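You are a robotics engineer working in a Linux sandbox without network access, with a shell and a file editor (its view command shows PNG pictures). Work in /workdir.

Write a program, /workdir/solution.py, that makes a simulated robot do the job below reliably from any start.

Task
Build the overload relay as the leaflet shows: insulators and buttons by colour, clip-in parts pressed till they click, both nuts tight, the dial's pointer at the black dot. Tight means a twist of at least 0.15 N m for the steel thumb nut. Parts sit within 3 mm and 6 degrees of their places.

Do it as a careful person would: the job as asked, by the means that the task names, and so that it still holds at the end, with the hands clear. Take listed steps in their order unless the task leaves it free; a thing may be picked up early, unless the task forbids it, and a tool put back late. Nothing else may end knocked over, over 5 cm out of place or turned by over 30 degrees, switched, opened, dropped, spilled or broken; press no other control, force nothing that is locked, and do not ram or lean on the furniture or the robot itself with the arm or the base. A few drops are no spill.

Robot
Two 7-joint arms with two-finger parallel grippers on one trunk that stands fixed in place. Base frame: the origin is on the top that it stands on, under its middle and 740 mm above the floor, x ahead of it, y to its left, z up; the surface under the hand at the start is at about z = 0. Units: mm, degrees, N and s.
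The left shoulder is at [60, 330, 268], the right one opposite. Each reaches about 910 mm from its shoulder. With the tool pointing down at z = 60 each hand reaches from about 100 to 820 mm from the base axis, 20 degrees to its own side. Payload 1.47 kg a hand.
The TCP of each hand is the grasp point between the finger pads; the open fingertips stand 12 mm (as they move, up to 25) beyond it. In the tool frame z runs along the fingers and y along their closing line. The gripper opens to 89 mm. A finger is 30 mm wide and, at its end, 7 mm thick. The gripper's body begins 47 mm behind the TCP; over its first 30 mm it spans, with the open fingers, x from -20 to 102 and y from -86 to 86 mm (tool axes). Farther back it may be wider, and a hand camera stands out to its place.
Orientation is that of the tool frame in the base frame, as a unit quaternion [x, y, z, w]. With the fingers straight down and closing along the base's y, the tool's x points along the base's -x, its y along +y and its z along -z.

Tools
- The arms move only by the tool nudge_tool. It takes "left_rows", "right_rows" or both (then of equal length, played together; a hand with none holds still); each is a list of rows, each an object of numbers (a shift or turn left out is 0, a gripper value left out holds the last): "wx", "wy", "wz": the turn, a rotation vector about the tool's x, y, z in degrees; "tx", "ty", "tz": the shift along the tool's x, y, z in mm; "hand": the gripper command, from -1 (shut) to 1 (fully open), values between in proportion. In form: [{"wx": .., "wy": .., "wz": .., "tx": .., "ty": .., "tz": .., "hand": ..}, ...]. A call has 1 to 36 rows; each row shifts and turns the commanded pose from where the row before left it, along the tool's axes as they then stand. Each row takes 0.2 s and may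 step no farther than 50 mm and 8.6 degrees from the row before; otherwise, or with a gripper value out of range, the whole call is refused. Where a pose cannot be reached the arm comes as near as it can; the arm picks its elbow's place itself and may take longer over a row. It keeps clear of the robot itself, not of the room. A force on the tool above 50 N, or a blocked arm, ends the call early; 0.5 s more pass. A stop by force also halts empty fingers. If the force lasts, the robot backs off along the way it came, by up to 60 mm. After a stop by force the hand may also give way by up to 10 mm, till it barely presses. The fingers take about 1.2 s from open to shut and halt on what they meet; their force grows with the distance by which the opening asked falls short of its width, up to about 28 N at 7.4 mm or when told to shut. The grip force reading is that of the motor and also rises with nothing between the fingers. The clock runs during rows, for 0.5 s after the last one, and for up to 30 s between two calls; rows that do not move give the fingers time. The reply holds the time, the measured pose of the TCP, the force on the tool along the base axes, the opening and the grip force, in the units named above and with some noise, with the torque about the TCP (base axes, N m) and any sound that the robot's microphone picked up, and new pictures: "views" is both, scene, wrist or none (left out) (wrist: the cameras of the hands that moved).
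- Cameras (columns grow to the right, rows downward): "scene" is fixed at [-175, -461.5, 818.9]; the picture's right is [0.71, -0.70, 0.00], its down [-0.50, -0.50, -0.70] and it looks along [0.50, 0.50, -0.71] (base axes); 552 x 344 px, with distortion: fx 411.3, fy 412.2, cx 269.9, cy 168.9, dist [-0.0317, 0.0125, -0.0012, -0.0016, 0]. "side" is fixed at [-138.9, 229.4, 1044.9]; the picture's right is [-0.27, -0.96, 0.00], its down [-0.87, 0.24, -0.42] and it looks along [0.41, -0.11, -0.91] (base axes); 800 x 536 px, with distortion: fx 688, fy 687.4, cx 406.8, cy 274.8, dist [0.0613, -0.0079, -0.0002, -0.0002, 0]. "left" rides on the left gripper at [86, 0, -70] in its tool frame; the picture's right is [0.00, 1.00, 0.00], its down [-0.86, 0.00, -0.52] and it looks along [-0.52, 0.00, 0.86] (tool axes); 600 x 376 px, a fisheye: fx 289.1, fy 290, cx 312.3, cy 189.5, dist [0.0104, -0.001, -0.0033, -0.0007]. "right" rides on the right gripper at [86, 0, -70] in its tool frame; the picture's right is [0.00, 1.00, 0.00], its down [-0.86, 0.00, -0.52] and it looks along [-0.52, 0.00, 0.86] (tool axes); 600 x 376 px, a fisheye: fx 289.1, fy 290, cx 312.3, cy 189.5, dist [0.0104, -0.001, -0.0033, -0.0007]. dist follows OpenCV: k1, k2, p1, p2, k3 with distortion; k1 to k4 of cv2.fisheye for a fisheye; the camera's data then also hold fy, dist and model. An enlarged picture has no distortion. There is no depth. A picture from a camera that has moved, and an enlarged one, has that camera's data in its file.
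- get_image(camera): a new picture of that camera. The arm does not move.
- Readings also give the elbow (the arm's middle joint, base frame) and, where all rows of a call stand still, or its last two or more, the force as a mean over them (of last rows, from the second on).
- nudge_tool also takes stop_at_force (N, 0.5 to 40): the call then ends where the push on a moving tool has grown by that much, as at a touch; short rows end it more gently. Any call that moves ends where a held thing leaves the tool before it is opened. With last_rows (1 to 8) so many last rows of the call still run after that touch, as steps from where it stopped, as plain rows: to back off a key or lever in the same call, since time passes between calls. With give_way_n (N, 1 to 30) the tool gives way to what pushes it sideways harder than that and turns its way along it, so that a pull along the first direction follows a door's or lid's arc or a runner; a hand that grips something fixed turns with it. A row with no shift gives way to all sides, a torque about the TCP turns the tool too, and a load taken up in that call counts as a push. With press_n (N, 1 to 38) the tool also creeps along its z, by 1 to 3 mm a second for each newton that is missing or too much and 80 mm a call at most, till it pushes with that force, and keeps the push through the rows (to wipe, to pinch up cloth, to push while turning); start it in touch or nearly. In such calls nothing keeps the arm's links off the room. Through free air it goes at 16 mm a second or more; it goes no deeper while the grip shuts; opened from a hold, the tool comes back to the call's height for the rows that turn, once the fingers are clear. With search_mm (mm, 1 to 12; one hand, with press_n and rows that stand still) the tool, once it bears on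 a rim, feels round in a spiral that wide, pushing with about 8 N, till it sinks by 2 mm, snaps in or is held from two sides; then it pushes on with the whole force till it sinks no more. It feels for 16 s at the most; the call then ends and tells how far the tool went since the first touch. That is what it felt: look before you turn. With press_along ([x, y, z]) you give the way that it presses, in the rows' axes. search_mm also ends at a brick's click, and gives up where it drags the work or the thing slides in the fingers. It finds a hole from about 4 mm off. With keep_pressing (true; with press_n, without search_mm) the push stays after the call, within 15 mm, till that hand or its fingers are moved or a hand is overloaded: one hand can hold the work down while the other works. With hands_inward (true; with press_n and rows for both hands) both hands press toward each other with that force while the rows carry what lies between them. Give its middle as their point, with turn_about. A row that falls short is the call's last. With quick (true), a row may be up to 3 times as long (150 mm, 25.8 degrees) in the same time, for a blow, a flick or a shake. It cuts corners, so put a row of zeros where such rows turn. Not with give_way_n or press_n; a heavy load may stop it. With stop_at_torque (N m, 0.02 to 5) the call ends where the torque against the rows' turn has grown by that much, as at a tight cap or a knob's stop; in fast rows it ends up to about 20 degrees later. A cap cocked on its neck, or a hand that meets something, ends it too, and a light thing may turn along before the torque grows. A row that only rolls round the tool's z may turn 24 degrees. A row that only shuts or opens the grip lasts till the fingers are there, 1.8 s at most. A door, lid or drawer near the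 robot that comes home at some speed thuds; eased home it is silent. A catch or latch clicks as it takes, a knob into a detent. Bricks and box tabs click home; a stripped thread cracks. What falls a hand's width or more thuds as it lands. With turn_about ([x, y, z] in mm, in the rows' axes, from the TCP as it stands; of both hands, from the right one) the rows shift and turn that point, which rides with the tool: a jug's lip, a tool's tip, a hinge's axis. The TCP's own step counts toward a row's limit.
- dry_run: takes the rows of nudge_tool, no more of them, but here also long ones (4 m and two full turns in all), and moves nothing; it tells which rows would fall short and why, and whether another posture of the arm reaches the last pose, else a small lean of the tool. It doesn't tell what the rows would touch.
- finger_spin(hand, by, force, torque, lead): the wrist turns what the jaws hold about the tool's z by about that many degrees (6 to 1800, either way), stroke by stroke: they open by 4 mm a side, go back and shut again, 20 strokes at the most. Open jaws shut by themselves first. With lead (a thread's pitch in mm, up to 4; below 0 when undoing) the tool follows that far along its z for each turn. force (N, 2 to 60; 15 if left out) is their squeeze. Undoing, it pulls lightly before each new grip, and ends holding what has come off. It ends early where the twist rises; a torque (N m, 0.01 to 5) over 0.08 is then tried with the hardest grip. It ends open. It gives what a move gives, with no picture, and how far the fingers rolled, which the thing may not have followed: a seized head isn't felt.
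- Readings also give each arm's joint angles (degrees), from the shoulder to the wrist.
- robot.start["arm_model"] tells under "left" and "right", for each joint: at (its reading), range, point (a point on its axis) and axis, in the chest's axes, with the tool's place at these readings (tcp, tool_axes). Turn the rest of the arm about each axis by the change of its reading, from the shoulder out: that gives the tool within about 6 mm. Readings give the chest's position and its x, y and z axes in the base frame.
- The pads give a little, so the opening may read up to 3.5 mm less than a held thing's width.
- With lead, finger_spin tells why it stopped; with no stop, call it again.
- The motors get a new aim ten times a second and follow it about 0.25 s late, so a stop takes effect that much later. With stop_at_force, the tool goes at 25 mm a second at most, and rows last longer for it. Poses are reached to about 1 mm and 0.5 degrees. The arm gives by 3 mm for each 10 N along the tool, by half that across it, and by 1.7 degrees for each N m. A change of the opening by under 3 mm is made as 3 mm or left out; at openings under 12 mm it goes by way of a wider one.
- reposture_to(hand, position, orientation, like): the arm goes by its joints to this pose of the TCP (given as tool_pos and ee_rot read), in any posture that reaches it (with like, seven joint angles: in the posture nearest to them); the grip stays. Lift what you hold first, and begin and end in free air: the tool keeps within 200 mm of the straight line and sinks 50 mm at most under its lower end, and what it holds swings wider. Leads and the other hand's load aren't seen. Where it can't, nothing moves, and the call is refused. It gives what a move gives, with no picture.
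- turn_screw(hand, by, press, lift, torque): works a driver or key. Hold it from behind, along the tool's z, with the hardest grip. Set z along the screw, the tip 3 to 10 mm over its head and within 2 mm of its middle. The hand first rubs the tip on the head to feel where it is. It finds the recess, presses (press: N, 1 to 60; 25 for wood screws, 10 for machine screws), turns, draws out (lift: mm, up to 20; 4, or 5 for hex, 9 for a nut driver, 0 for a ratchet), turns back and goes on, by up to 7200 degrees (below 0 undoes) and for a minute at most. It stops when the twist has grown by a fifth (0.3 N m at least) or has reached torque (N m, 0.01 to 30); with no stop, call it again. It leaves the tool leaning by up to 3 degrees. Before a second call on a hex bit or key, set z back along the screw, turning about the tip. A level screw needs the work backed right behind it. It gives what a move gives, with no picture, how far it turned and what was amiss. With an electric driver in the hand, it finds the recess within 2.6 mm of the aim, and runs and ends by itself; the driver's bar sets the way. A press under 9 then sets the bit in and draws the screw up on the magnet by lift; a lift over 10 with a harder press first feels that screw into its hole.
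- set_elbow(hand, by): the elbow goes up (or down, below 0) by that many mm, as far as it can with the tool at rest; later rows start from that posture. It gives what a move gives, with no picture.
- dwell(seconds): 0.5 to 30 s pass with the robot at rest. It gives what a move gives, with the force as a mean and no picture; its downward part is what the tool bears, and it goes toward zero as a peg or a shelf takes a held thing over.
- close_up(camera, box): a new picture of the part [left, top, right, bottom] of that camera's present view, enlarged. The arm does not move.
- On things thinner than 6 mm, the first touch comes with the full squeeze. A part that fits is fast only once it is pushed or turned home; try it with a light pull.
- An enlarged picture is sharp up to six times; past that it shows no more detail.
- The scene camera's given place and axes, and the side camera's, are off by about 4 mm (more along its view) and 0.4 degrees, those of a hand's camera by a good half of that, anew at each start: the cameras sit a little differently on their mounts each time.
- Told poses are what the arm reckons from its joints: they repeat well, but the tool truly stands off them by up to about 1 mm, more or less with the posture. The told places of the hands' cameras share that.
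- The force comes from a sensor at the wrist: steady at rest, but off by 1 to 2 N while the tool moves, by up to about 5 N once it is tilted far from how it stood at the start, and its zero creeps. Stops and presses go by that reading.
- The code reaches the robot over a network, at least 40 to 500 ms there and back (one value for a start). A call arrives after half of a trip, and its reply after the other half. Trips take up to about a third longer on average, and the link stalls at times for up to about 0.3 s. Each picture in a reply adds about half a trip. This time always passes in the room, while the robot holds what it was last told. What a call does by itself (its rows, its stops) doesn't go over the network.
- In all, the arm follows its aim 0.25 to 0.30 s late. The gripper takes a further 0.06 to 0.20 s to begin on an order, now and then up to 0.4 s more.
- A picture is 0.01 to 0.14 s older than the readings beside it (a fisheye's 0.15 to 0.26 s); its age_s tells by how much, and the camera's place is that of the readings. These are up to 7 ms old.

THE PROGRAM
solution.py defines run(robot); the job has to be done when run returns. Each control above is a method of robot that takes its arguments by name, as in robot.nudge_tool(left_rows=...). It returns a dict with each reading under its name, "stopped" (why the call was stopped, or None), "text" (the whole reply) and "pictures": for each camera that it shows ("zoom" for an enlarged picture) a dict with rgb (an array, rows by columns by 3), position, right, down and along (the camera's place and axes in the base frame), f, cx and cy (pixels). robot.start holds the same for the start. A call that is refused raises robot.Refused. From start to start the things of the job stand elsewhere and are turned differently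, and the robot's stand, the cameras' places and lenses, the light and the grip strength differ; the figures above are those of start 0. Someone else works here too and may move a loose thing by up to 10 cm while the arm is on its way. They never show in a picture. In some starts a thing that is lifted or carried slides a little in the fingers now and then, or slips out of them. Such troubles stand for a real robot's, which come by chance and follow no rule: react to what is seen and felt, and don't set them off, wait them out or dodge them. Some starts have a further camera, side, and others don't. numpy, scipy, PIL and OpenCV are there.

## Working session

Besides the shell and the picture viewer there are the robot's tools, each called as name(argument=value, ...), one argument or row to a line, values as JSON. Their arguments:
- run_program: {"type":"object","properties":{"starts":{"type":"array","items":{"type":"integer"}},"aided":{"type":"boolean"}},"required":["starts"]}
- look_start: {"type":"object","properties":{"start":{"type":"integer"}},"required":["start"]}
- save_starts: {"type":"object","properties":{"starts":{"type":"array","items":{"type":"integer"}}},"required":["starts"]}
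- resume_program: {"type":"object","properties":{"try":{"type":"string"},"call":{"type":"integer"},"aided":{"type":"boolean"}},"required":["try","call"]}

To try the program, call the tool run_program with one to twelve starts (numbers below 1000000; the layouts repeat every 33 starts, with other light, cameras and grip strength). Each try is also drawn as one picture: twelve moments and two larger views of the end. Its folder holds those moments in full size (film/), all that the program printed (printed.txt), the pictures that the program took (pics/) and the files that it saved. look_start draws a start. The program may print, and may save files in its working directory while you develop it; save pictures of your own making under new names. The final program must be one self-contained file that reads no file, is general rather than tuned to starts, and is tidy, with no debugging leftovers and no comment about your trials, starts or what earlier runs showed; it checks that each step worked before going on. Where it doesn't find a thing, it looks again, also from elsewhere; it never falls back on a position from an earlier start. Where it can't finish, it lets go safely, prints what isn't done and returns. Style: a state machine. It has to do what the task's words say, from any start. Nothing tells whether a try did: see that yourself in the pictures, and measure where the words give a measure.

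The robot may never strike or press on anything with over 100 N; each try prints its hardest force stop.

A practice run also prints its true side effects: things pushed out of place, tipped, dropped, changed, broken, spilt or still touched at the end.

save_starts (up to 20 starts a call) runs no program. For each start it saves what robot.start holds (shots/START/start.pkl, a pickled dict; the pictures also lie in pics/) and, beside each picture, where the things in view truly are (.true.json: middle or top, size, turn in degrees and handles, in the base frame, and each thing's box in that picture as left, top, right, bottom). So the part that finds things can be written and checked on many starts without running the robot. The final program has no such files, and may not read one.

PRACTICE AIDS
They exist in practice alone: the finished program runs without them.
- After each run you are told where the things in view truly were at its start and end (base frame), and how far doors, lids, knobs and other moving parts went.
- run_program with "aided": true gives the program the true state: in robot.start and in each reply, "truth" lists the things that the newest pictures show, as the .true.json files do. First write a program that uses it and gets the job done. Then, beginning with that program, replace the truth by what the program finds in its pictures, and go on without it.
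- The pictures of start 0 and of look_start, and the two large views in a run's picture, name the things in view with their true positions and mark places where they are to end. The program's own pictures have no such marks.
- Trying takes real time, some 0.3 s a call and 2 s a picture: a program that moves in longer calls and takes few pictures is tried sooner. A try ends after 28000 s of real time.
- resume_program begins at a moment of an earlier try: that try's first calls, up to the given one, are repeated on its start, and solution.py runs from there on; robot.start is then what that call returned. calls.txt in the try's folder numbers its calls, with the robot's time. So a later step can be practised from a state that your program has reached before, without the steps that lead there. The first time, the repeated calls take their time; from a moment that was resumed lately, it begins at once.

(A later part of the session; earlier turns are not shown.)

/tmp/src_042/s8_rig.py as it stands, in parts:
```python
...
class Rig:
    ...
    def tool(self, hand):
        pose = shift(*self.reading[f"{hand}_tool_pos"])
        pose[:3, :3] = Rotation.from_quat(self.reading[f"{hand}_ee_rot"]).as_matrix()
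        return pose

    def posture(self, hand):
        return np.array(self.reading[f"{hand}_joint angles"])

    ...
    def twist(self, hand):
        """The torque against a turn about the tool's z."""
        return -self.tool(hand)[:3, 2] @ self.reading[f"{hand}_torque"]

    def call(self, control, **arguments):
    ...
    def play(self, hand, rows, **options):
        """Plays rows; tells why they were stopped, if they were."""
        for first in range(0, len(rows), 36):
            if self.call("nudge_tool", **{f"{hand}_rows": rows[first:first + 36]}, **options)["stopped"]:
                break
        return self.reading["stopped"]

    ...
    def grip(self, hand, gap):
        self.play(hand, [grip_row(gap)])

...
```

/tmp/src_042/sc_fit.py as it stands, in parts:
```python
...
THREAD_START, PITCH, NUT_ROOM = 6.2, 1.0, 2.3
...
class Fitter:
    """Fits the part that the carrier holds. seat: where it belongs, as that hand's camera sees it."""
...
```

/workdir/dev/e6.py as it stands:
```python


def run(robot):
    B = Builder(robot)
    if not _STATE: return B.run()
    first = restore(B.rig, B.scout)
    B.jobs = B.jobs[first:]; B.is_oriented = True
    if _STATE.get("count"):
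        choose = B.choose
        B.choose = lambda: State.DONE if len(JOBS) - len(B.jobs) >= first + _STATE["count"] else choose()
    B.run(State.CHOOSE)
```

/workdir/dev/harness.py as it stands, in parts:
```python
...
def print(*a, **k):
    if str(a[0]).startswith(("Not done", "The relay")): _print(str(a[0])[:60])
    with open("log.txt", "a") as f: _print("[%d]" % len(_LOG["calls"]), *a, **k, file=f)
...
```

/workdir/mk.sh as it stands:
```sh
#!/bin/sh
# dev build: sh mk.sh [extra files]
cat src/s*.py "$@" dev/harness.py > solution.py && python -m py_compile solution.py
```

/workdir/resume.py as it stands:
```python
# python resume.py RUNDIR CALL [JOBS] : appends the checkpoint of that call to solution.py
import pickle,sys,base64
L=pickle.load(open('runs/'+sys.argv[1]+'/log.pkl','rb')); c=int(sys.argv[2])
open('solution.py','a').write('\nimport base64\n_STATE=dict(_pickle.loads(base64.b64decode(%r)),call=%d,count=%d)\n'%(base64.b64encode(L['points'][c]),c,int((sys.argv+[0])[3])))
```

```bash
cd /workdir && grep "CHECKPOINT 14" runs/046_start154/log.txt; grep -c REFUSED runs/046_start154/log.txt; wc -l runs/046_start154/calls.txt; cat > dev/e11.py <<'EOF'


_release = Fitter.release
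def _probe(self):
    if self.job.fastening == "screw":
        rig, h = self.rig, self.hand
        def truth():
            r = rig.call("nudge_tool", **{f"{h}_rows": [{}] * 3}, views="wrist")
            n = min((t for t in r["truth"] if "nut" in t["name"]), key=lambda t: np.linalg.norm(np.array(t.get("middle", t.get("top"))) - rig.tool(h)[:3, 3]), default=None)
            print("   probe q7 %.1f twist %.3f" % (rig.posture(h)[6], rig.twist(h)), {k: v for k, v in (n or {}).items() if "turn" in k or k == "middle"})
        truth()
        rig.grip(h, self.carrier.hold.width + 2 * NUT_ROOM); truth()
        rig.grip(h, 0); truth()
        for k in range(14):
            rig.play(h, [{"wz": 1.0}] * 2); truth()
    _release(self)
Fitter.release = _probe
EOF
cat dev/e6.py >> dev/e11.py; sh mk.sh dev/e11.py; c=$(grep "CHECKPOINT 14" runs/046_start154/log.txt | head -1 | tr -d '[]' | cut -d' ' -f1); python resume.py 046_start154 $c 2; python -c "
import json,glob; print(open(glob.glob('shots/0/pics/*left*.true.json')[0]).read()[:400])"
```

```text
[710] CHECKPOINT 14
8
1023 runs/046_start154/calls.txt
{"time_s": 0.0, "things": [{"name": "red insulator", "centre": [181.0, -68.0, 12.0], "size": [13.0, 12.0, 24.0], "yaw": 142.0, "tilt": 0, "foot_top_z": [0.0, 24.0], "box": [94, -61, 124, -35]}, {"name": "yellow insulator", "centre": [147.0, -49.0, 12.0], "size": [13.0, 12.0, 24.0], "yaw": -48.0, "tilt": 0, "foot_top_z": [0.0, 24.0], "box": [104, -88, 138, -60]}, {"name": "blue insulator", "centre"
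```

```bash
cd /workdir && sed -i 's/t.get("middle", t.get("top"))/t["centre"]/; s/if "turn" in k or k == "middle"/if k in ("yaw", "centre")/' dev/e11.py && sh mk.sh dev/e11.py && python resume.py 046_start154 710 2
```

```text
(no output)
```

resume_program(
  try="046_start154",
  call=710,
  aided=true,
)

```text
start 154: the program ran to its end; ended at 1414 s after 252 calls; force stops 0; side effects: none; picture: runs/047_start154/film.png
truly, at the start (base frame, mm): red insulator middle [193.0, -114.0, 4.0], turned -37.0 degrees; yellow insulator middle [106.0, -193.0, 4.0], turned 20.0 degrees; blue insulator middle [184.0, -158.0, 4.0], turned 118.0 degrees; red phase barrier middle [394.0, 354.0, 17.0], turned -88.0 degrees; red phase barrier middle [395.0, 310.0, 17.0], turned -88.0 degrees; white trip bar middle [534.0, 322.0, -4.0], turned 162.0 degrees; grey relay cover middle [393.0, -154.0, 12.0], turned -91.0 degrees; bimetal heater middle [102.0, 140.0, 1.0], turned -48.0 degrees; copper pin middle [287.0, -112.0, 27.0], turned -88.0 degrees; bimetal heater middle [146.0, 10.0, 1.0], turned 15.0 degrees; copper pin middle [288.0, -156.0, 27.0], turned -88.0 degrees; bimetal heater middle [417.0, 179.0, 1.0], turned 138.0 degrees; copper pin middle [289.0, -200.0, 27.0], turned -88.0 degrees; grey contact block middle [467.0, 1.0, 4.0], turned -108.0 degrees; steel thumb nut middle [268.0, -265.0, -2.0], turned 86.0 degrees; steel thumb nut middle [316.0, -321.0, -2.0], turned 21.0 degrees
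truly, at the end (base frame, mm): red insulator middle [277.0, 79.0, 39.0], turned -167.0 degrees; yellow insulator middle [278.0, 39.0, 39.0], turned 160.0 degrees; blue insulator middle [279.0, -1.0, 39.0], turned -16.0 degrees; red phase barrier middle [314.0, 59.0, 24.0], turned 91.0 degrees; red phase barrier middle [315.0, 20.0, 24.0], turned -89.0 degrees; white trip bar middle [314.0, 38.0, 46.0], turned -89.0 degrees; grey relay cover middle [333.0, 39.0, 47.0], turned -89.0 degrees; bimetal heater middle [314.0, 40.0, 29.0], turned 91.0 degrees; copper pin middle [277.0, 79.0, 34.0], turned -46.0 degrees; bimetal heater middle [313.0, 80.0, 29.0], turned -89.0 degrees; copper pin middle [278.0, 39.0, 34.0], turned -45.0 degrees; bimetal heater middle [315.0, 0.0, 29.0], turned 91.0 degrees; copper pin middle [279.0, -1.0, 34.0], turned 60.0 degrees; grey contact block middle [355.0, 38.0, 37.0], turned -89.0 degrees; steel thumb nut middle [356.0, -15.0, 63.0], turned -22.0 degrees; steel thumb nut middle [354.0, 95.0, 63.0], turned 160.0 degrees
```

```bash
cd /workdir && grep "probe\|stopped in\|Error" runs/047_start154/log.txt | sed 's/  */ /g' | cut -c1-110
```

```text
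[739] touch [-0. -0.3 6.3] [ -0.5 -1.4 -29.8] [ 0. 0. -0.] -0.001 gap 22.0 stopped in row 4 (left hand): the f
[788] stroke 0.10 [ 0. -0. 0.5] [-0. 0.1 22.4] [-0. 1. -0.] -0.14 gap 20.9 stopped in row 5 (left hand): the t
[792] stroke 0.30 [-0.2 -0.4 1.6] [ 0.2 0.4 48.7] [ 1. 1. -0.] -0.06 gap 21.2 stopped in row 7 (left hand): th
[793] probe q7 57.5 twist -0.050 {'centre': [353.0, 95.0, 63.0], 'yaw': 167.0}
[795] probe q7 57.5 twist 0.001 {'centre': [353.0, 95.0, 63.0], 'yaw': 167.0}
[797] probe q7 57.6 twist -0.039 {'centre': [353.0, 95.0, 63.0], 'yaw': 167.0}
[799] probe q7 56.0 twist 0.240 {'centre': [354.0, 95.0, 63.0], 'yaw': 166.0}
[801] probe q7 53.9 twist 0.150 {'centre': [354.0, 95.0, 63.0], 'yaw': 164.0}
[803] probe q7 51.8 twist 0.250 {'centre': [354.0, 95.0, 63.0], 'yaw': 163.0}
[805] probe q7 49.9 twist 0.150 {'centre': [354.0, 95.0, 63.0], 'yaw': 162.0}
[807] probe q7 47.9 twist 0.211 {'centre': [354.0, 95.0, 63.0], 'yaw': 162.0}
[809] probe q7 45.7 twist 0.081 {'centre': [354.0, 95.0, 63.0], 'yaw': 161.0}
[811] probe q7 44.0 twist 0.061 {'centre': [354.0, 95.0, 63.0], 'yaw': 161.0}
[813] probe q7 41.9 twist 0.061 {'centre': [354.0, 95.0, 63.0], 'yaw': 161.0}
[815] probe q7 39.7 twist 0.101 {'centre': [354.0, 95.0, 63.0], 'yaw': 160.0}
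[817] probe q7 38.1 twist 0.211 {'centre': [353.0, 95.0, 63.0], 'yaw': 160.0}
[819] probe q7 35.8 twist 0.081 {'centre': [353.0, 95.0, 63.0], 'yaw': 160.0}
[821] probe q7 34.0 twist 0.091 {'centre': [354.0, 95.0, 63.0], 'yaw': 160.0}
[823] probe q7 31.6 twist 0.031 {'centre': [354.0, 95.0, 63.0], 'yaw': 160.0}
[825] probe q7 29.7 twist 0.111 {'centre': [354.0, 95.0, 63.0], 'yaw': 159.0}
[868] touch [-1. -0.8 6.4] [ -0.4 -0.1 -150.2] [0. 1. 0.] -0.031 gap 22.0 stopped in row 5 (left hand): the fo
[917] stroke 0.10 [ 0.1 -0.1 1.1] [ 0.2 -0. -106.5] [ 0. 1. -1.] -0.05 gap 21.2 stopped in row 6 (left hand): 
[921] stroke 0.30 [-0.1 0.3 1.6] [ 0.1 -0.1 -72.8] [ 0. 1. -0.] -0.05 gap 21.2 stopped in row 7 (left hand): t
[922] probe q7 67.7 twist -0.040 {'centre': [356.0, -15.0, 63.0], 'yaw': -15.0}
[924] probe q7 67.7 twist -0.000 {'centre': [356.0, -15.0, 63.0], 'yaw': -15.0}
[926] probe q7 67.7 twist 0.050 {'centre': [356.0, -15.0, 63.0], 'yaw': -15.0}
[928] probe q7 66.2 twist 0.090 {'centre': [356.0, -15.0, 63.0], 'yaw': -16.0}
[930] probe q7 64.2 twist 0.220 {'centre': [356.0, -15.0, 63.0], 'yaw': -17.0}
[932] probe q7 62.3 twist 0.190 {'centre': [356.0, -15.0, 63.0], 'yaw': -19.0}
[934] probe q7 60.3 twist 0.180 {'centre': [356.0, -15.0, 63.0], 'yaw': -19.0}
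[936] probe q7 58.4 twist 0.140 {'centre': [356.0, -15.0, 63.0], 'yaw': -20.0}
[938] probe q7 56.4 twist 0.170 {'centre': [356.0, -15.0, 63.0], 'yaw': -20.0}
[940] probe q7 54.3 twist 0.140 {'centre': [356.0, -15.0, 63.0], 'yaw': -21.0}
[942] probe q7 52.6 twist 0.170 {'centre': [356.0, -15.0, 63.0], 'yaw': -21.0}
[944] probe q7 50.4 twist 0.130 {'centre': [356.0, -15.0, 63.0], 'yaw': -21.0}
[946] probe q7 48.6 twist 0.150 {'centre': [356.0, -15.0, 63.0], 'yaw': -22.0}
[948] probe q7 46.4 twist 0.150 {'centre': [356.0, -15.0, 63.0], 'yaw': -22.0}
[950] probe q7 44.8 twist 0.130 {'centre': [356.0, -15.0, 63.0], 'yaw': -22.0}
[952] probe q7 42.9 twist 0.070 {'centre': [356.0, -15.0, 63.0], 'yaw': -22.0}
[954] probe q7 40.7 twist 0.110 {'centre': [356.0, -15.0, 63.0], 'yaw': -22.0}
```

```bash
cd /workdir; wc -l src/*; cat mk.sh; ls backup runs | tail -40
```

```text
    88 src/s1_geom.py
   146 src/s2_shape.py
   106 src/s3_models.py
   165 src/s3_parts.py
   126 src/s4_vision.py
   147 src/s5_find.py
    84 src/s6_arm.py
   279 src/s7_plan.py
   247 src/s8_rig.py
   274 src/s9_sight.py
   173 src/sa_scout.py
   215 src/sb_carry.py
   261 src/sc_fit.py
   166 src/sd_main.py
  2477 total
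#!/bin/sh
# dev build: sh mk.sh [extra files]
cat src/s*.py "$@" dev/harness.py > solution.py && python -m py_compile solution.py
041_start160
041_start161
041_start162
041_start168
041_start171
041_start180
042_start133
042_start139
042_start141
042_start142
042_start144
042_start145
042_start146
042_start148
042_start149
042_start151
042_start152
042_start204
043_start142
044_start133
044_start139
044_start141
044_start142
045_start133
045_start139
045_start141
045_start142
046_start134
046_start137
046_start153
046_start154
046_start157
046_start158
046_start159
046_start163
046_start164
046_start176
046_start183
046_start192
047_start154
```

```bash
cd /workdir; cat src/s1_geom.py src/s2_shape.py src/s3_models.py
```

```text
"""Builds the overload relay of the leaflet with two arms.

The hand cameras are calibrated on the fixture, the parts are found by fitting their
shapes to the pictures, and a state machine takes each part from the table to its seat.
"""
import contextlib
import copy
import enum
import itertools

import cv2
import numpy as np
from scipy.optimize import least_squares
from scipy.spatial.transform import Rotation

HANDS = ("left", "right")
X, Y, Z = np.eye(3)


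# ---------------------------------------------------------------------------------------
# Geometry. A pose is a 4 x 4 matrix; lengths are in mm and angles in degrees.
# ---------------------------------------------------------------------------------------

def unit(v):
    v = np.asarray(v, float)
    return v / np.maximum(np.linalg.norm(v, axis=-1, keepdims=True), 1e-12)


def dots(a, b):
    return np.einsum("...i,...i->...", a, b)


def wrap(angle):
    return (angle + 180.0) % 360.0 - 180.0


def shift(x=0.0, y=0.0, z=0.0):
    pose = np.eye(4)
    pose[:3, 3] = x, y, z
    return pose


def turn(x=0.0, y=0.0, z=0.0):
    """The pose that turns by a rotation vector."""
    pose = np.eye(4)
    pose[:3, :3] = cv2.Rodrigues(np.radians([x, y, z]))[0]
    return pose


def step(six):
    return shift(*six[:3]) @ turn(*six[3:])


def inverse(pose):
    out = np.eye(4)
    out[:3, :3] = pose[:3, :3].T
    out[:3, 3] = -pose[:3, :3].T @ pose[:3, 3]
    return out


def apply(pose, points):
    return np.asarray(points, float) @ pose[:3, :3].T + pose[:3, 3]


def turn_of(pose):
    return Rotation.from_matrix(pose[:3, :3]).as_rotvec(degrees=True)


def apart(a, b):
    """The distance and the angle between two poses."""
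    cosine = (np.sum(a[:3, :3] * b[:3, :3]) - 1) / 2
    return np.linalg.norm(a[:3, 3] - b[:3, 3]), np.degrees(np.arccos(np.clip(cosine, -1, 1)))


def between(a, b, share):
    pose = a @ turn(*(share * turn_of(inverse(a) @ b)))
    pose[:3, 3] = a[:3, 3] + share * (b[:3, 3] - a[:3, 3])
    return pose


def heading(v):
    return np.degrees(np.arctan2(v[1], v[0]))


def angle_between(a, b):
    return np.degrees(np.arccos(np.clip(unit(a) @ unit(b), -1, 1)))


# ---------------------------------------------------------------------------------------
# Shapes: boxes and cylinders, with the edges that a camera sees of them
# ---------------------------------------------------------------------------------------

class Solid:
    """A box or an upright cylinder with rounded edges. Of no height, it is a mark on a top or bottom face."""

    def __init__(self, is_round, size, heights, at, colour, rounding, edges):
        self.is_round, self.colour, self.rounding, self.edges = is_round, colour, rounding, edges
        self.centre = np.array([*at, np.mean(heights)], float)
        self.half = np.array([*size, heights[1] - heights[0]], float) / 2
        self.is_mark = self.half[2] == 0

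    def shifted(self, offset):
        solid = copy.copy(self)
        solid.centre = self.centre + offset
        return solid

    def edge_samples(self, spacing):
        """Rows of point, tangent and the two normals that meet there, on the unrounded core."""
        half = np.maximum(self.half - self.rounding, 0)
        ends = (1,) if self.is_mark and "t" in self.edges else (1, -1)
        rows = []

        def along(length):
            count = max(2, int(round(2 * length / spacing)))
            return (np.arange(count) + 0.5) / count * 2 * length - length

        if self.is_round:
            count = max(10, int(2 * np.pi * half[0] / spacing))
            for end, angle in itertools.product(ends, (np.arange(count) + 0.5) * 2 * np.pi / count):
                out = np.array([np.cos(angle), np.sin(angle), 0])
                if ("t" if end > 0 else "b") in self.edges:
                    rows.append((out * half[0] + end * half[2] * Z, np.cross(Z, out), end * Z, out))
            if "s" in self.edges and not self.is_mark:
                rows += [(z * Z, side * Z, 0 * Z, 0 * Z) for z in along(half[2]) for side in (1, -1)]
        else:
            for end, side, (a, b) in itertools.product(ends, (1, -1), ((X, Y), (Y, X))):
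                if ("t" if end > 0 else "b") in self.edges:
                    rows += [(s * a + half * (side * b + end * Z), a, end * Z, side * b) for s in along(half @ a)]
            if "s" in self.edges and not self.is_mark:
                for i, j in itertools.product((1, -1), (1, -1)):
                    rows += [(half * (i, j, 0) + z * Z, Z, i * X, j * Y) for z in along(half[2])]
        rows = np.array(rows, float).reshape(-1, 4, 3)
        rows[:, 0] += self.centre
        return rows

    def entry(self, eye, rays, shrink=0.0):
        """Where each ray from the eye enters the solid, in lengths of the ray; inf if it misses."""
        start, half = eye - self.centre, np.maximum(self.half - shrink, 0.01)
        rays = np.where(np.abs(rays) < 1e-9, 1e-9, rays)
        low, high = (-half - start) / rays, (half - start) / rays
        near, far = np.minimum(low, high), np.maximum(low, high)
        if self.is_round:
            a = rays[:, 0] ** 2 + rays[:, 1] ** 2
            b = rays[:, :2] @ start[:2]
            square = b * b - a * (start[:2] @ start[:2] - half[0] ** 2)
            root = np.sqrt(np.maximum(square, 0))
            near, far = np.maximum((-b - root) / a, near[:, 2]), np.minimum((-b + root) / a, far[:, 2])
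        else:
            near, far = near.max(1), far.min(1)
        return np.where((near < far) & (far > 0), near, np.inf)

    def distance(self, points):
        """How far points lie outside the solid (below 0: inside)."""
        q = np.abs(points - self.centre)
        if self.is_round:
            q = np.stack([np.hypot(q[..., 0], q[..., 1]), q[..., 2]], -1) - self.half[1:]
        else:
            q = q - self.half
        return np.linalg.norm(np.maximum(q, 0), axis=-1) + np.minimum(q.max(-1), 0)


def box(width, depth, z0, z1, colour=None, at=(0, 0), rounding=0.0, edges="tbs"):
    """edges tells which are looked for in pictures: those of the top, the bottom, the sides."""
    return Solid(False, (width, depth), (z0, z1), at, colour, rounding, edges)


def cylinder(diameter, z0, z1, colour=None, at=(0, 0), rounding=0.0, edges="tbs"):
    return Solid(True, (diameter, diameter), (z0, z1), at, colour, rounding, edges)


class Shape:
    """Solids joined to one thing; leeway is how much more room than its size it is given."""

    def __init__(self, solids, spacing=2.0, leeway=0.0):
        self.solids, self.leeway = solids, leeway
        self.bodies = [s for s in solids if not s.is_mark]
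        samples = [s.edge_samples(spacing) for s in solids]
        self.owner = np.concatenate([np.full(len(rows), k) for k, rows in enumerate(samples)]).astype(int)
        self.point, self.tangent, self.first, self.second = np.concatenate(samples).transpose(1, 0, 2)
        self.is_flank = ~self.first.any(1)
        self.is_mark = np.array([s.is_mark for s in solids])[self.owner]
        self.radius = np.where(self.is_flank, np.array([s.half[0] for s in solids])[self.owner],
                               np.array([s.rounding for s in solids])[self.owner])
        self.low = np.min([s.centre - s.half for s in solids], 0)
        self.high = np.max([s.centre + s.half for s in solids], 0)
        self.corners = np.array(list(itertools.product(*zip(self.low, self.high))))
        self.centre = (self.low + self.high) / 2
        self.reach = np.linalg.norm(self.high - self.low) / 2

    def outline(self, eye):
        """The edge points that face an eye, and their numbers."""
        sight = unit(self.point - eye)
        facing = -np.stack([dots(self.first, sight), dots(self.second, sight)])
        across = unit(np.cross(self.tangent, sight))
        middle = unit(self.first + self.second)
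        across[dots(across, middle) < 0] *= -1
        rim = (facing.max(0) > 0) & (facing.min(0) < 0.02)
        crease = (facing.min(0) > 0.15) & (self.radius < 0.45)
        keep = np.where(self.is_mark, facing[0] > 0.2, rim | crease | self.is_flank)
        keep &= np.abs(dots(self.tangent, sight)) < 0.95
        points = self.point + self.radius[:, None] * np.where(crease[:, None], middle, across)
        return points[keep], np.flatnonzero(keep)

    def hides(self, eye, points, grow=0.0):
        rays = points - eye
        hidden = np.zeros(len(points), bool)
        for solid in self.bodies:
            hidden |= solid.entry(eye, rays, 0.1 + 0.45 * solid.rounding - grow) < 1
        return hidden

    def first_hit(self, eye, points):
        """The number of the solid that an eye sees toward each point; -1 where it sees none."""
        rays = points - eye
        depths = np.array([s.entry(eye, rays, 0.15 * s.rounding) for s in self.solids])
        return np.where(np.isfinite(depths.min(0)), depths.argmin(0), -1)

    def distance(self, points):
        return np.min([s.distance(points) for s in self.bodies], 0)

    def lowest(self, pose):
        """The height of its lowest point."""
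        up = pose[2, :3]
        depths = [s.half[0] * np.hypot(*up[:2]) + s.half[2] * abs(up[2]) if s.is_round else s.half @ np.abs(up)
                  for s in self.bodies]
        return pose[2, 3] + min(s.centre @ up - depth for s, depth in zip(self.bodies, depths))

    def balls(self):
        """Rows of centre and radius that roughly fill its bounding box."""
        radius = max(5.0, np.min(self.high - self.low) / 2)
        inner = np.maximum((self.high - self.low) / 2 - 0.7 * radius, 0)
        axes = [np.linspace(-h, h, int(1.5 * h / radius) + 2) for h in inner]
        return np.array([(*(self.centre + p), radius) for p in itertools.product(*axes)])


# ---------------------------------------------------------------------------------------
# The bench and the parts. The bench frame lies on the table under the fixture's middle,
# x to the right, y toward the wall. A part's frame lies under its middle, as it is built in.
# ---------------------------------------------------------------------------------------

SIDES = (-1, 1)
POLES = (-40.0, 0.0, 40.0)
PHASES = ("red", "yellow", "blue")
STEMS = (-26.0, -3.0, 24.0)
STEM_COLOURS = ("red", "blue", "brass")
STUDS = (-55.0, 55.0)
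PIN_ROW, HEATER_ROW, STUD_ROW = -43.0, -6.5, 34.0
FLOOR = 15.0
TABLE_LOW, TABLE_HIGH = np.array([-615, -385]), np.array([615, 425])


def plate(width, depth, height):
    corners = [(i * (width / 2 - 7), j * (depth / 2 - 7)) for i in SIDES for j in SIDES]
    return ([box(width, depth, 0, height, "cream", rounding=1.0)]
            + [cylinder(7.5, height + 0.2, height + 0.2, "grey", at) for at in corners])


HOUSING = ([box(132, 108, 10, 15.2, "black", edges=""), box(132.1, 84.2, 10, 36.1, "black", (0, 12), 0.8, "t"),
            box(126.1, 41.1, 36, 36, "black", (0, HEATER_ROW)), box(126.1, 34, 36, 36, "black", (0, STUD_ROW))]
           + [cylinder(15.9, 15, 27.4, "black", (u, PIN_ROW), 0.8, "ts") for u in POLES]
           + [box(8.15, 18.15, 15.4, 15.4, colour, (u + 14, PIN_ROW)) for u, colour in zip(POLES, PHASES)]
           + [cylinder(11.3, 15, 62, "black", (u, STUD_ROW), 0.5, "ts") for u in STUDS]
           + [cylinder(6.05, 62, 74.7, "grey", (u, STUD_ROW), 1.0, "ts") for u in STUDS])
FIXTURE = Shape(plate(184, 156, 10) + [box(145, 121, 10, 15, "cream", edges="")] + HOUSING, 3.0)
PIN_STAND = Shape(plate(136, 76, 8)
                  + [cylinder(16, 8, 20, "cream", (u, 20), 0.5, "ts") for u in (-44, 0, 44)]
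                  + [cylinder(7, 8, 18, "cream", (u, -20), 0.5, "ts") for u in (-44, 0, 44)], 3.0)
BARRIER_STAND = Shape(plate(96, 68, 8) + [box(11, 34, 8, 18, "cream", (u, 0), edges="") for u in (-22, 22)], 3.0)
PIN_STAND_AT, BARRIER_STAND_AT = shift(195, -58), shift(-290, 82)
LEAFLET = Shape([box(420, 300, -3, 0, "white", (0, 150), edges="")], leeway=8)
LEAFLET_LEAN = shift(z=2) @ turn(x=60)
LEAFLET_FACES = (LEAFLET_LEAN, LEAFLET_LEAN @ shift(y=300) @ turn(x=-142), shift(z=3))
ARM_PLATE = Shape([box(170, 132, -10, 0, "black", (-5, 0))], 3.0)
ARM_FOOT = Shape([cylinder(128, 0, 12, edges=""), cylinder(94, 0, 150, edges=""), box(44, 56, 10, 60, at=(-68, 0), edges="")])
MAST_FOOT = Shape([cylinder(110, -10, 36, edges=""), cylinder(84, 0, 105, edges=""),
                   box(184, 58, 100, 120, at=(-21, 0), edges="")], leeway=4)
MAST = Shape([cylinder(42, 0, 900, edges="")], leeway=8)
MAST_AT = shift(1, 0, 110) @ turn(y=-14.5)

BARRIER = Shape([box(3, 40, 0, 34, "rust", rounding=0.6)], 1.5)
HEATER = Shape([box(24, 20.1, 0, 10, "white", rounding=1.0), box(6.2, 16.2, 10, 35, "copper", rounding=0.5, edges="t"),
                box(1.6, 12, 35, 42.5, "steel", edges="s"), box(1.5, 9, 42.5, 44, "steel", edges="t")]
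               + [box(6.7, 16.8, z - 0.9, z + 0.9, "copper", rounding=0.3) for z in 12.7 + 3.215 * np.arange(7)]
               + [cylinder(4.8, 10.1, 10.1, "steel", (8 * i, 0)) for i in SIDES], 1.5)
TRIP_BAR = Shape([box(104, 20, 0, 8, "white")] + [box(4, 13.2, 8, 8, "hole", (u, 0)) for u in POLES]
                 + [box(4, 13.2, 0, 0, "hole", (u, 0), edges="b") for u in POLES], leeway=2)
BLOCK = Shape([box(72, 24, 0, 36, "grey", rounding=1.0), box(4.1, 7.8, 0.2, 8, "grey", (38.05, 0), 0.3)]
              + [cylinder(9, 36, 44, colour, (u, 0), 0.2, "ts") for u, colour in zip(STEMS, STEM_COLOURS)]
              + [cylinder(5.45, 44, 59, colour, (u, 0), 1.5, "ts") for u, colour in zip(STEMS, STEM_COLOURS)]
              + [box(7.95, 24.4, 25, 32.9, "brass", (u, 0)) for u in (-27, -9, 9, 27)])
PIN = Shape([cylinder(8, 0, 12, "copper", rounding=1.5, edges="bs"), cylinder(13, 12, 20, "copper", rounding=0.2),
             cylinder(8, 20, 53.7, "copper", rounding=1.5, edges="ts")], 1.0)
COVER = Shape([box(132, 84, 26, 29, "grey", edges="t"), box(78, 26, 29, 39, "grey", (3, -15), 1.0, "ts"),
               box(71.3, 20, 39.2, 39.2, "white", (3, -15)), cylinder(4.4, 29.1, 29.1, "black", (24, 37.5))]
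              + [box(132, 3, 0, 28, "grey", (0, 40.5 * side), edges="b") for side in SIDES]
              + [box(3, 84, 0, 28, "grey", (64.5 * side, 0), edges="b") for side in SIDES]
              + [cylinder(7.2 if u in STUDS else 9, 29, 29, "hole", (u, 22)) for u in STUDS + STEMS]
              + [cylinder(6.6 if u in STUDS else 8, 26, 26, "hole", (u, 22), edges="b") for u in STUDS + STEMS])
NUT = Shape([cylinder(21.3, 2.9, 12, "steel"), cylinder(13.3, 0, 2.9, "steel", edges="bs"), cylinder(6.6, 11.3, 11.3),
             cylinder(21, 12.01, 12.01, "bright", edges=""), cylinder(6.6, 12.04, 12.04, "hole", edges=""),
             cylinder(21, 2.89, 2.89, "bright", edges=""), cylinder(6.6, 0, 0, "hole", edges="b")], 1.0)
INSULATORS = {colour: Shape([cylinder(12.6, 0, 24, colour, rounding=0.4), cylinder(8.4, 23.1, 23.1),
                             cylinder(8.5, 24.01, 24.01, "hole", edges="")], 1.0) for colour in PHASES}
STEM_HOLE = [cylinder(6, 0.9, 0.9, edges="b"), cylinder(6, 0, 0, "hole", edges="")]
BUTTONS = {colour: Shape([cylinder(14.8, 0, 8, colour, edges="bs"), cylinder(14.3, 8, 11.7, colour, edges="ts"),
                          cylinder(12.5, 11.7, 13, colour, edges="t")] + STEM_HOLE, 1.0) for colour in STEM_COLOURS[:2]}
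DIAL = Shape([cylinder(23.1, 0, 9, "white", edges="bs"), cylinder(22.6, 9, 11, "white", edges="t"),
              cylinder(20.6, 11, 12, "white", edges="t"), box(2, 9.2, 12.2, 12.2, "black", (0, 5.6))] + STEM_HOLE, 1.0)


def fingertip(gap):
    """How far the fingertips stand beyond the TCP at an opening."""
    return np.sqrt(53 ** 2 - (gap / 2 - 9.5) ** 2) - 28


def hand_shape(gap):
    """What of a hand can hide something from a camera, in the tool frame."""
    tip = fingertip(gap)
    solids = [box(60, 104, -150, -47, at=(5, 0), edges=""), box(164, 34, -121, -82, at=(24, 0), edges="")]
    for side in SIDES:
        solids += [box(32, 6.5, tip - 42, tip, at=(0, side * (gap / 2 + 3.25)), edges=""),
                   box(24, 12.5, tip - 42, tip - 10, at=(0, side * (gap / 2 + 6.25)), edges=""),
                   box(32, 20, tip - 80, tip - 39, at=(0, side * (gap / 2 + 10)), edges=""),
                   box(22, 52, tip - 90, tip - 48, at=(0, side * (gap / 2 + 26)), edges="")]
    return Shape(solids, leeway=0.8)


def hand_balls(gap):
    """Rows of centre and radius that fill the hand, in the tool frame."""
    tip, half = fingertip(gap), gap / 2
    finger = ([(x, half + 3, tip - z, 3) for x in np.linspace(-13, 13, 7) for z in (3, 8)]
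              + [(x, half + 6.3, tip - z, 6.3) for x in (-10, 0, 10) for z in (15, 22, 29, 36)]
              + [(x, half + 10.5, tip - 46, 8) for x in (-8, 8)]
              + [(0, half + 25, tip - 60, 11), (0, half + 38, tip - 75, 15)])
    body = ([(x, y, -60, 13) for x in (-11, 5, 21) for y in np.linspace(-39, 39, 5)]
            + [(3, y, -85, 31) for y in (-23, 0, 23)] + [(1, y, -120, 38) for y in (-14, 14)]
            + [(-45, y, z, 16) for y in (-8, 8) for z in (-93, -110)]
            + [(92, 0, -82, 19), (72, 0, -100, 10), (55, 0, -112, 10)])
    return np.concatenate([finger, np.array(finger) * (1, -1, 1, 1), body])
```

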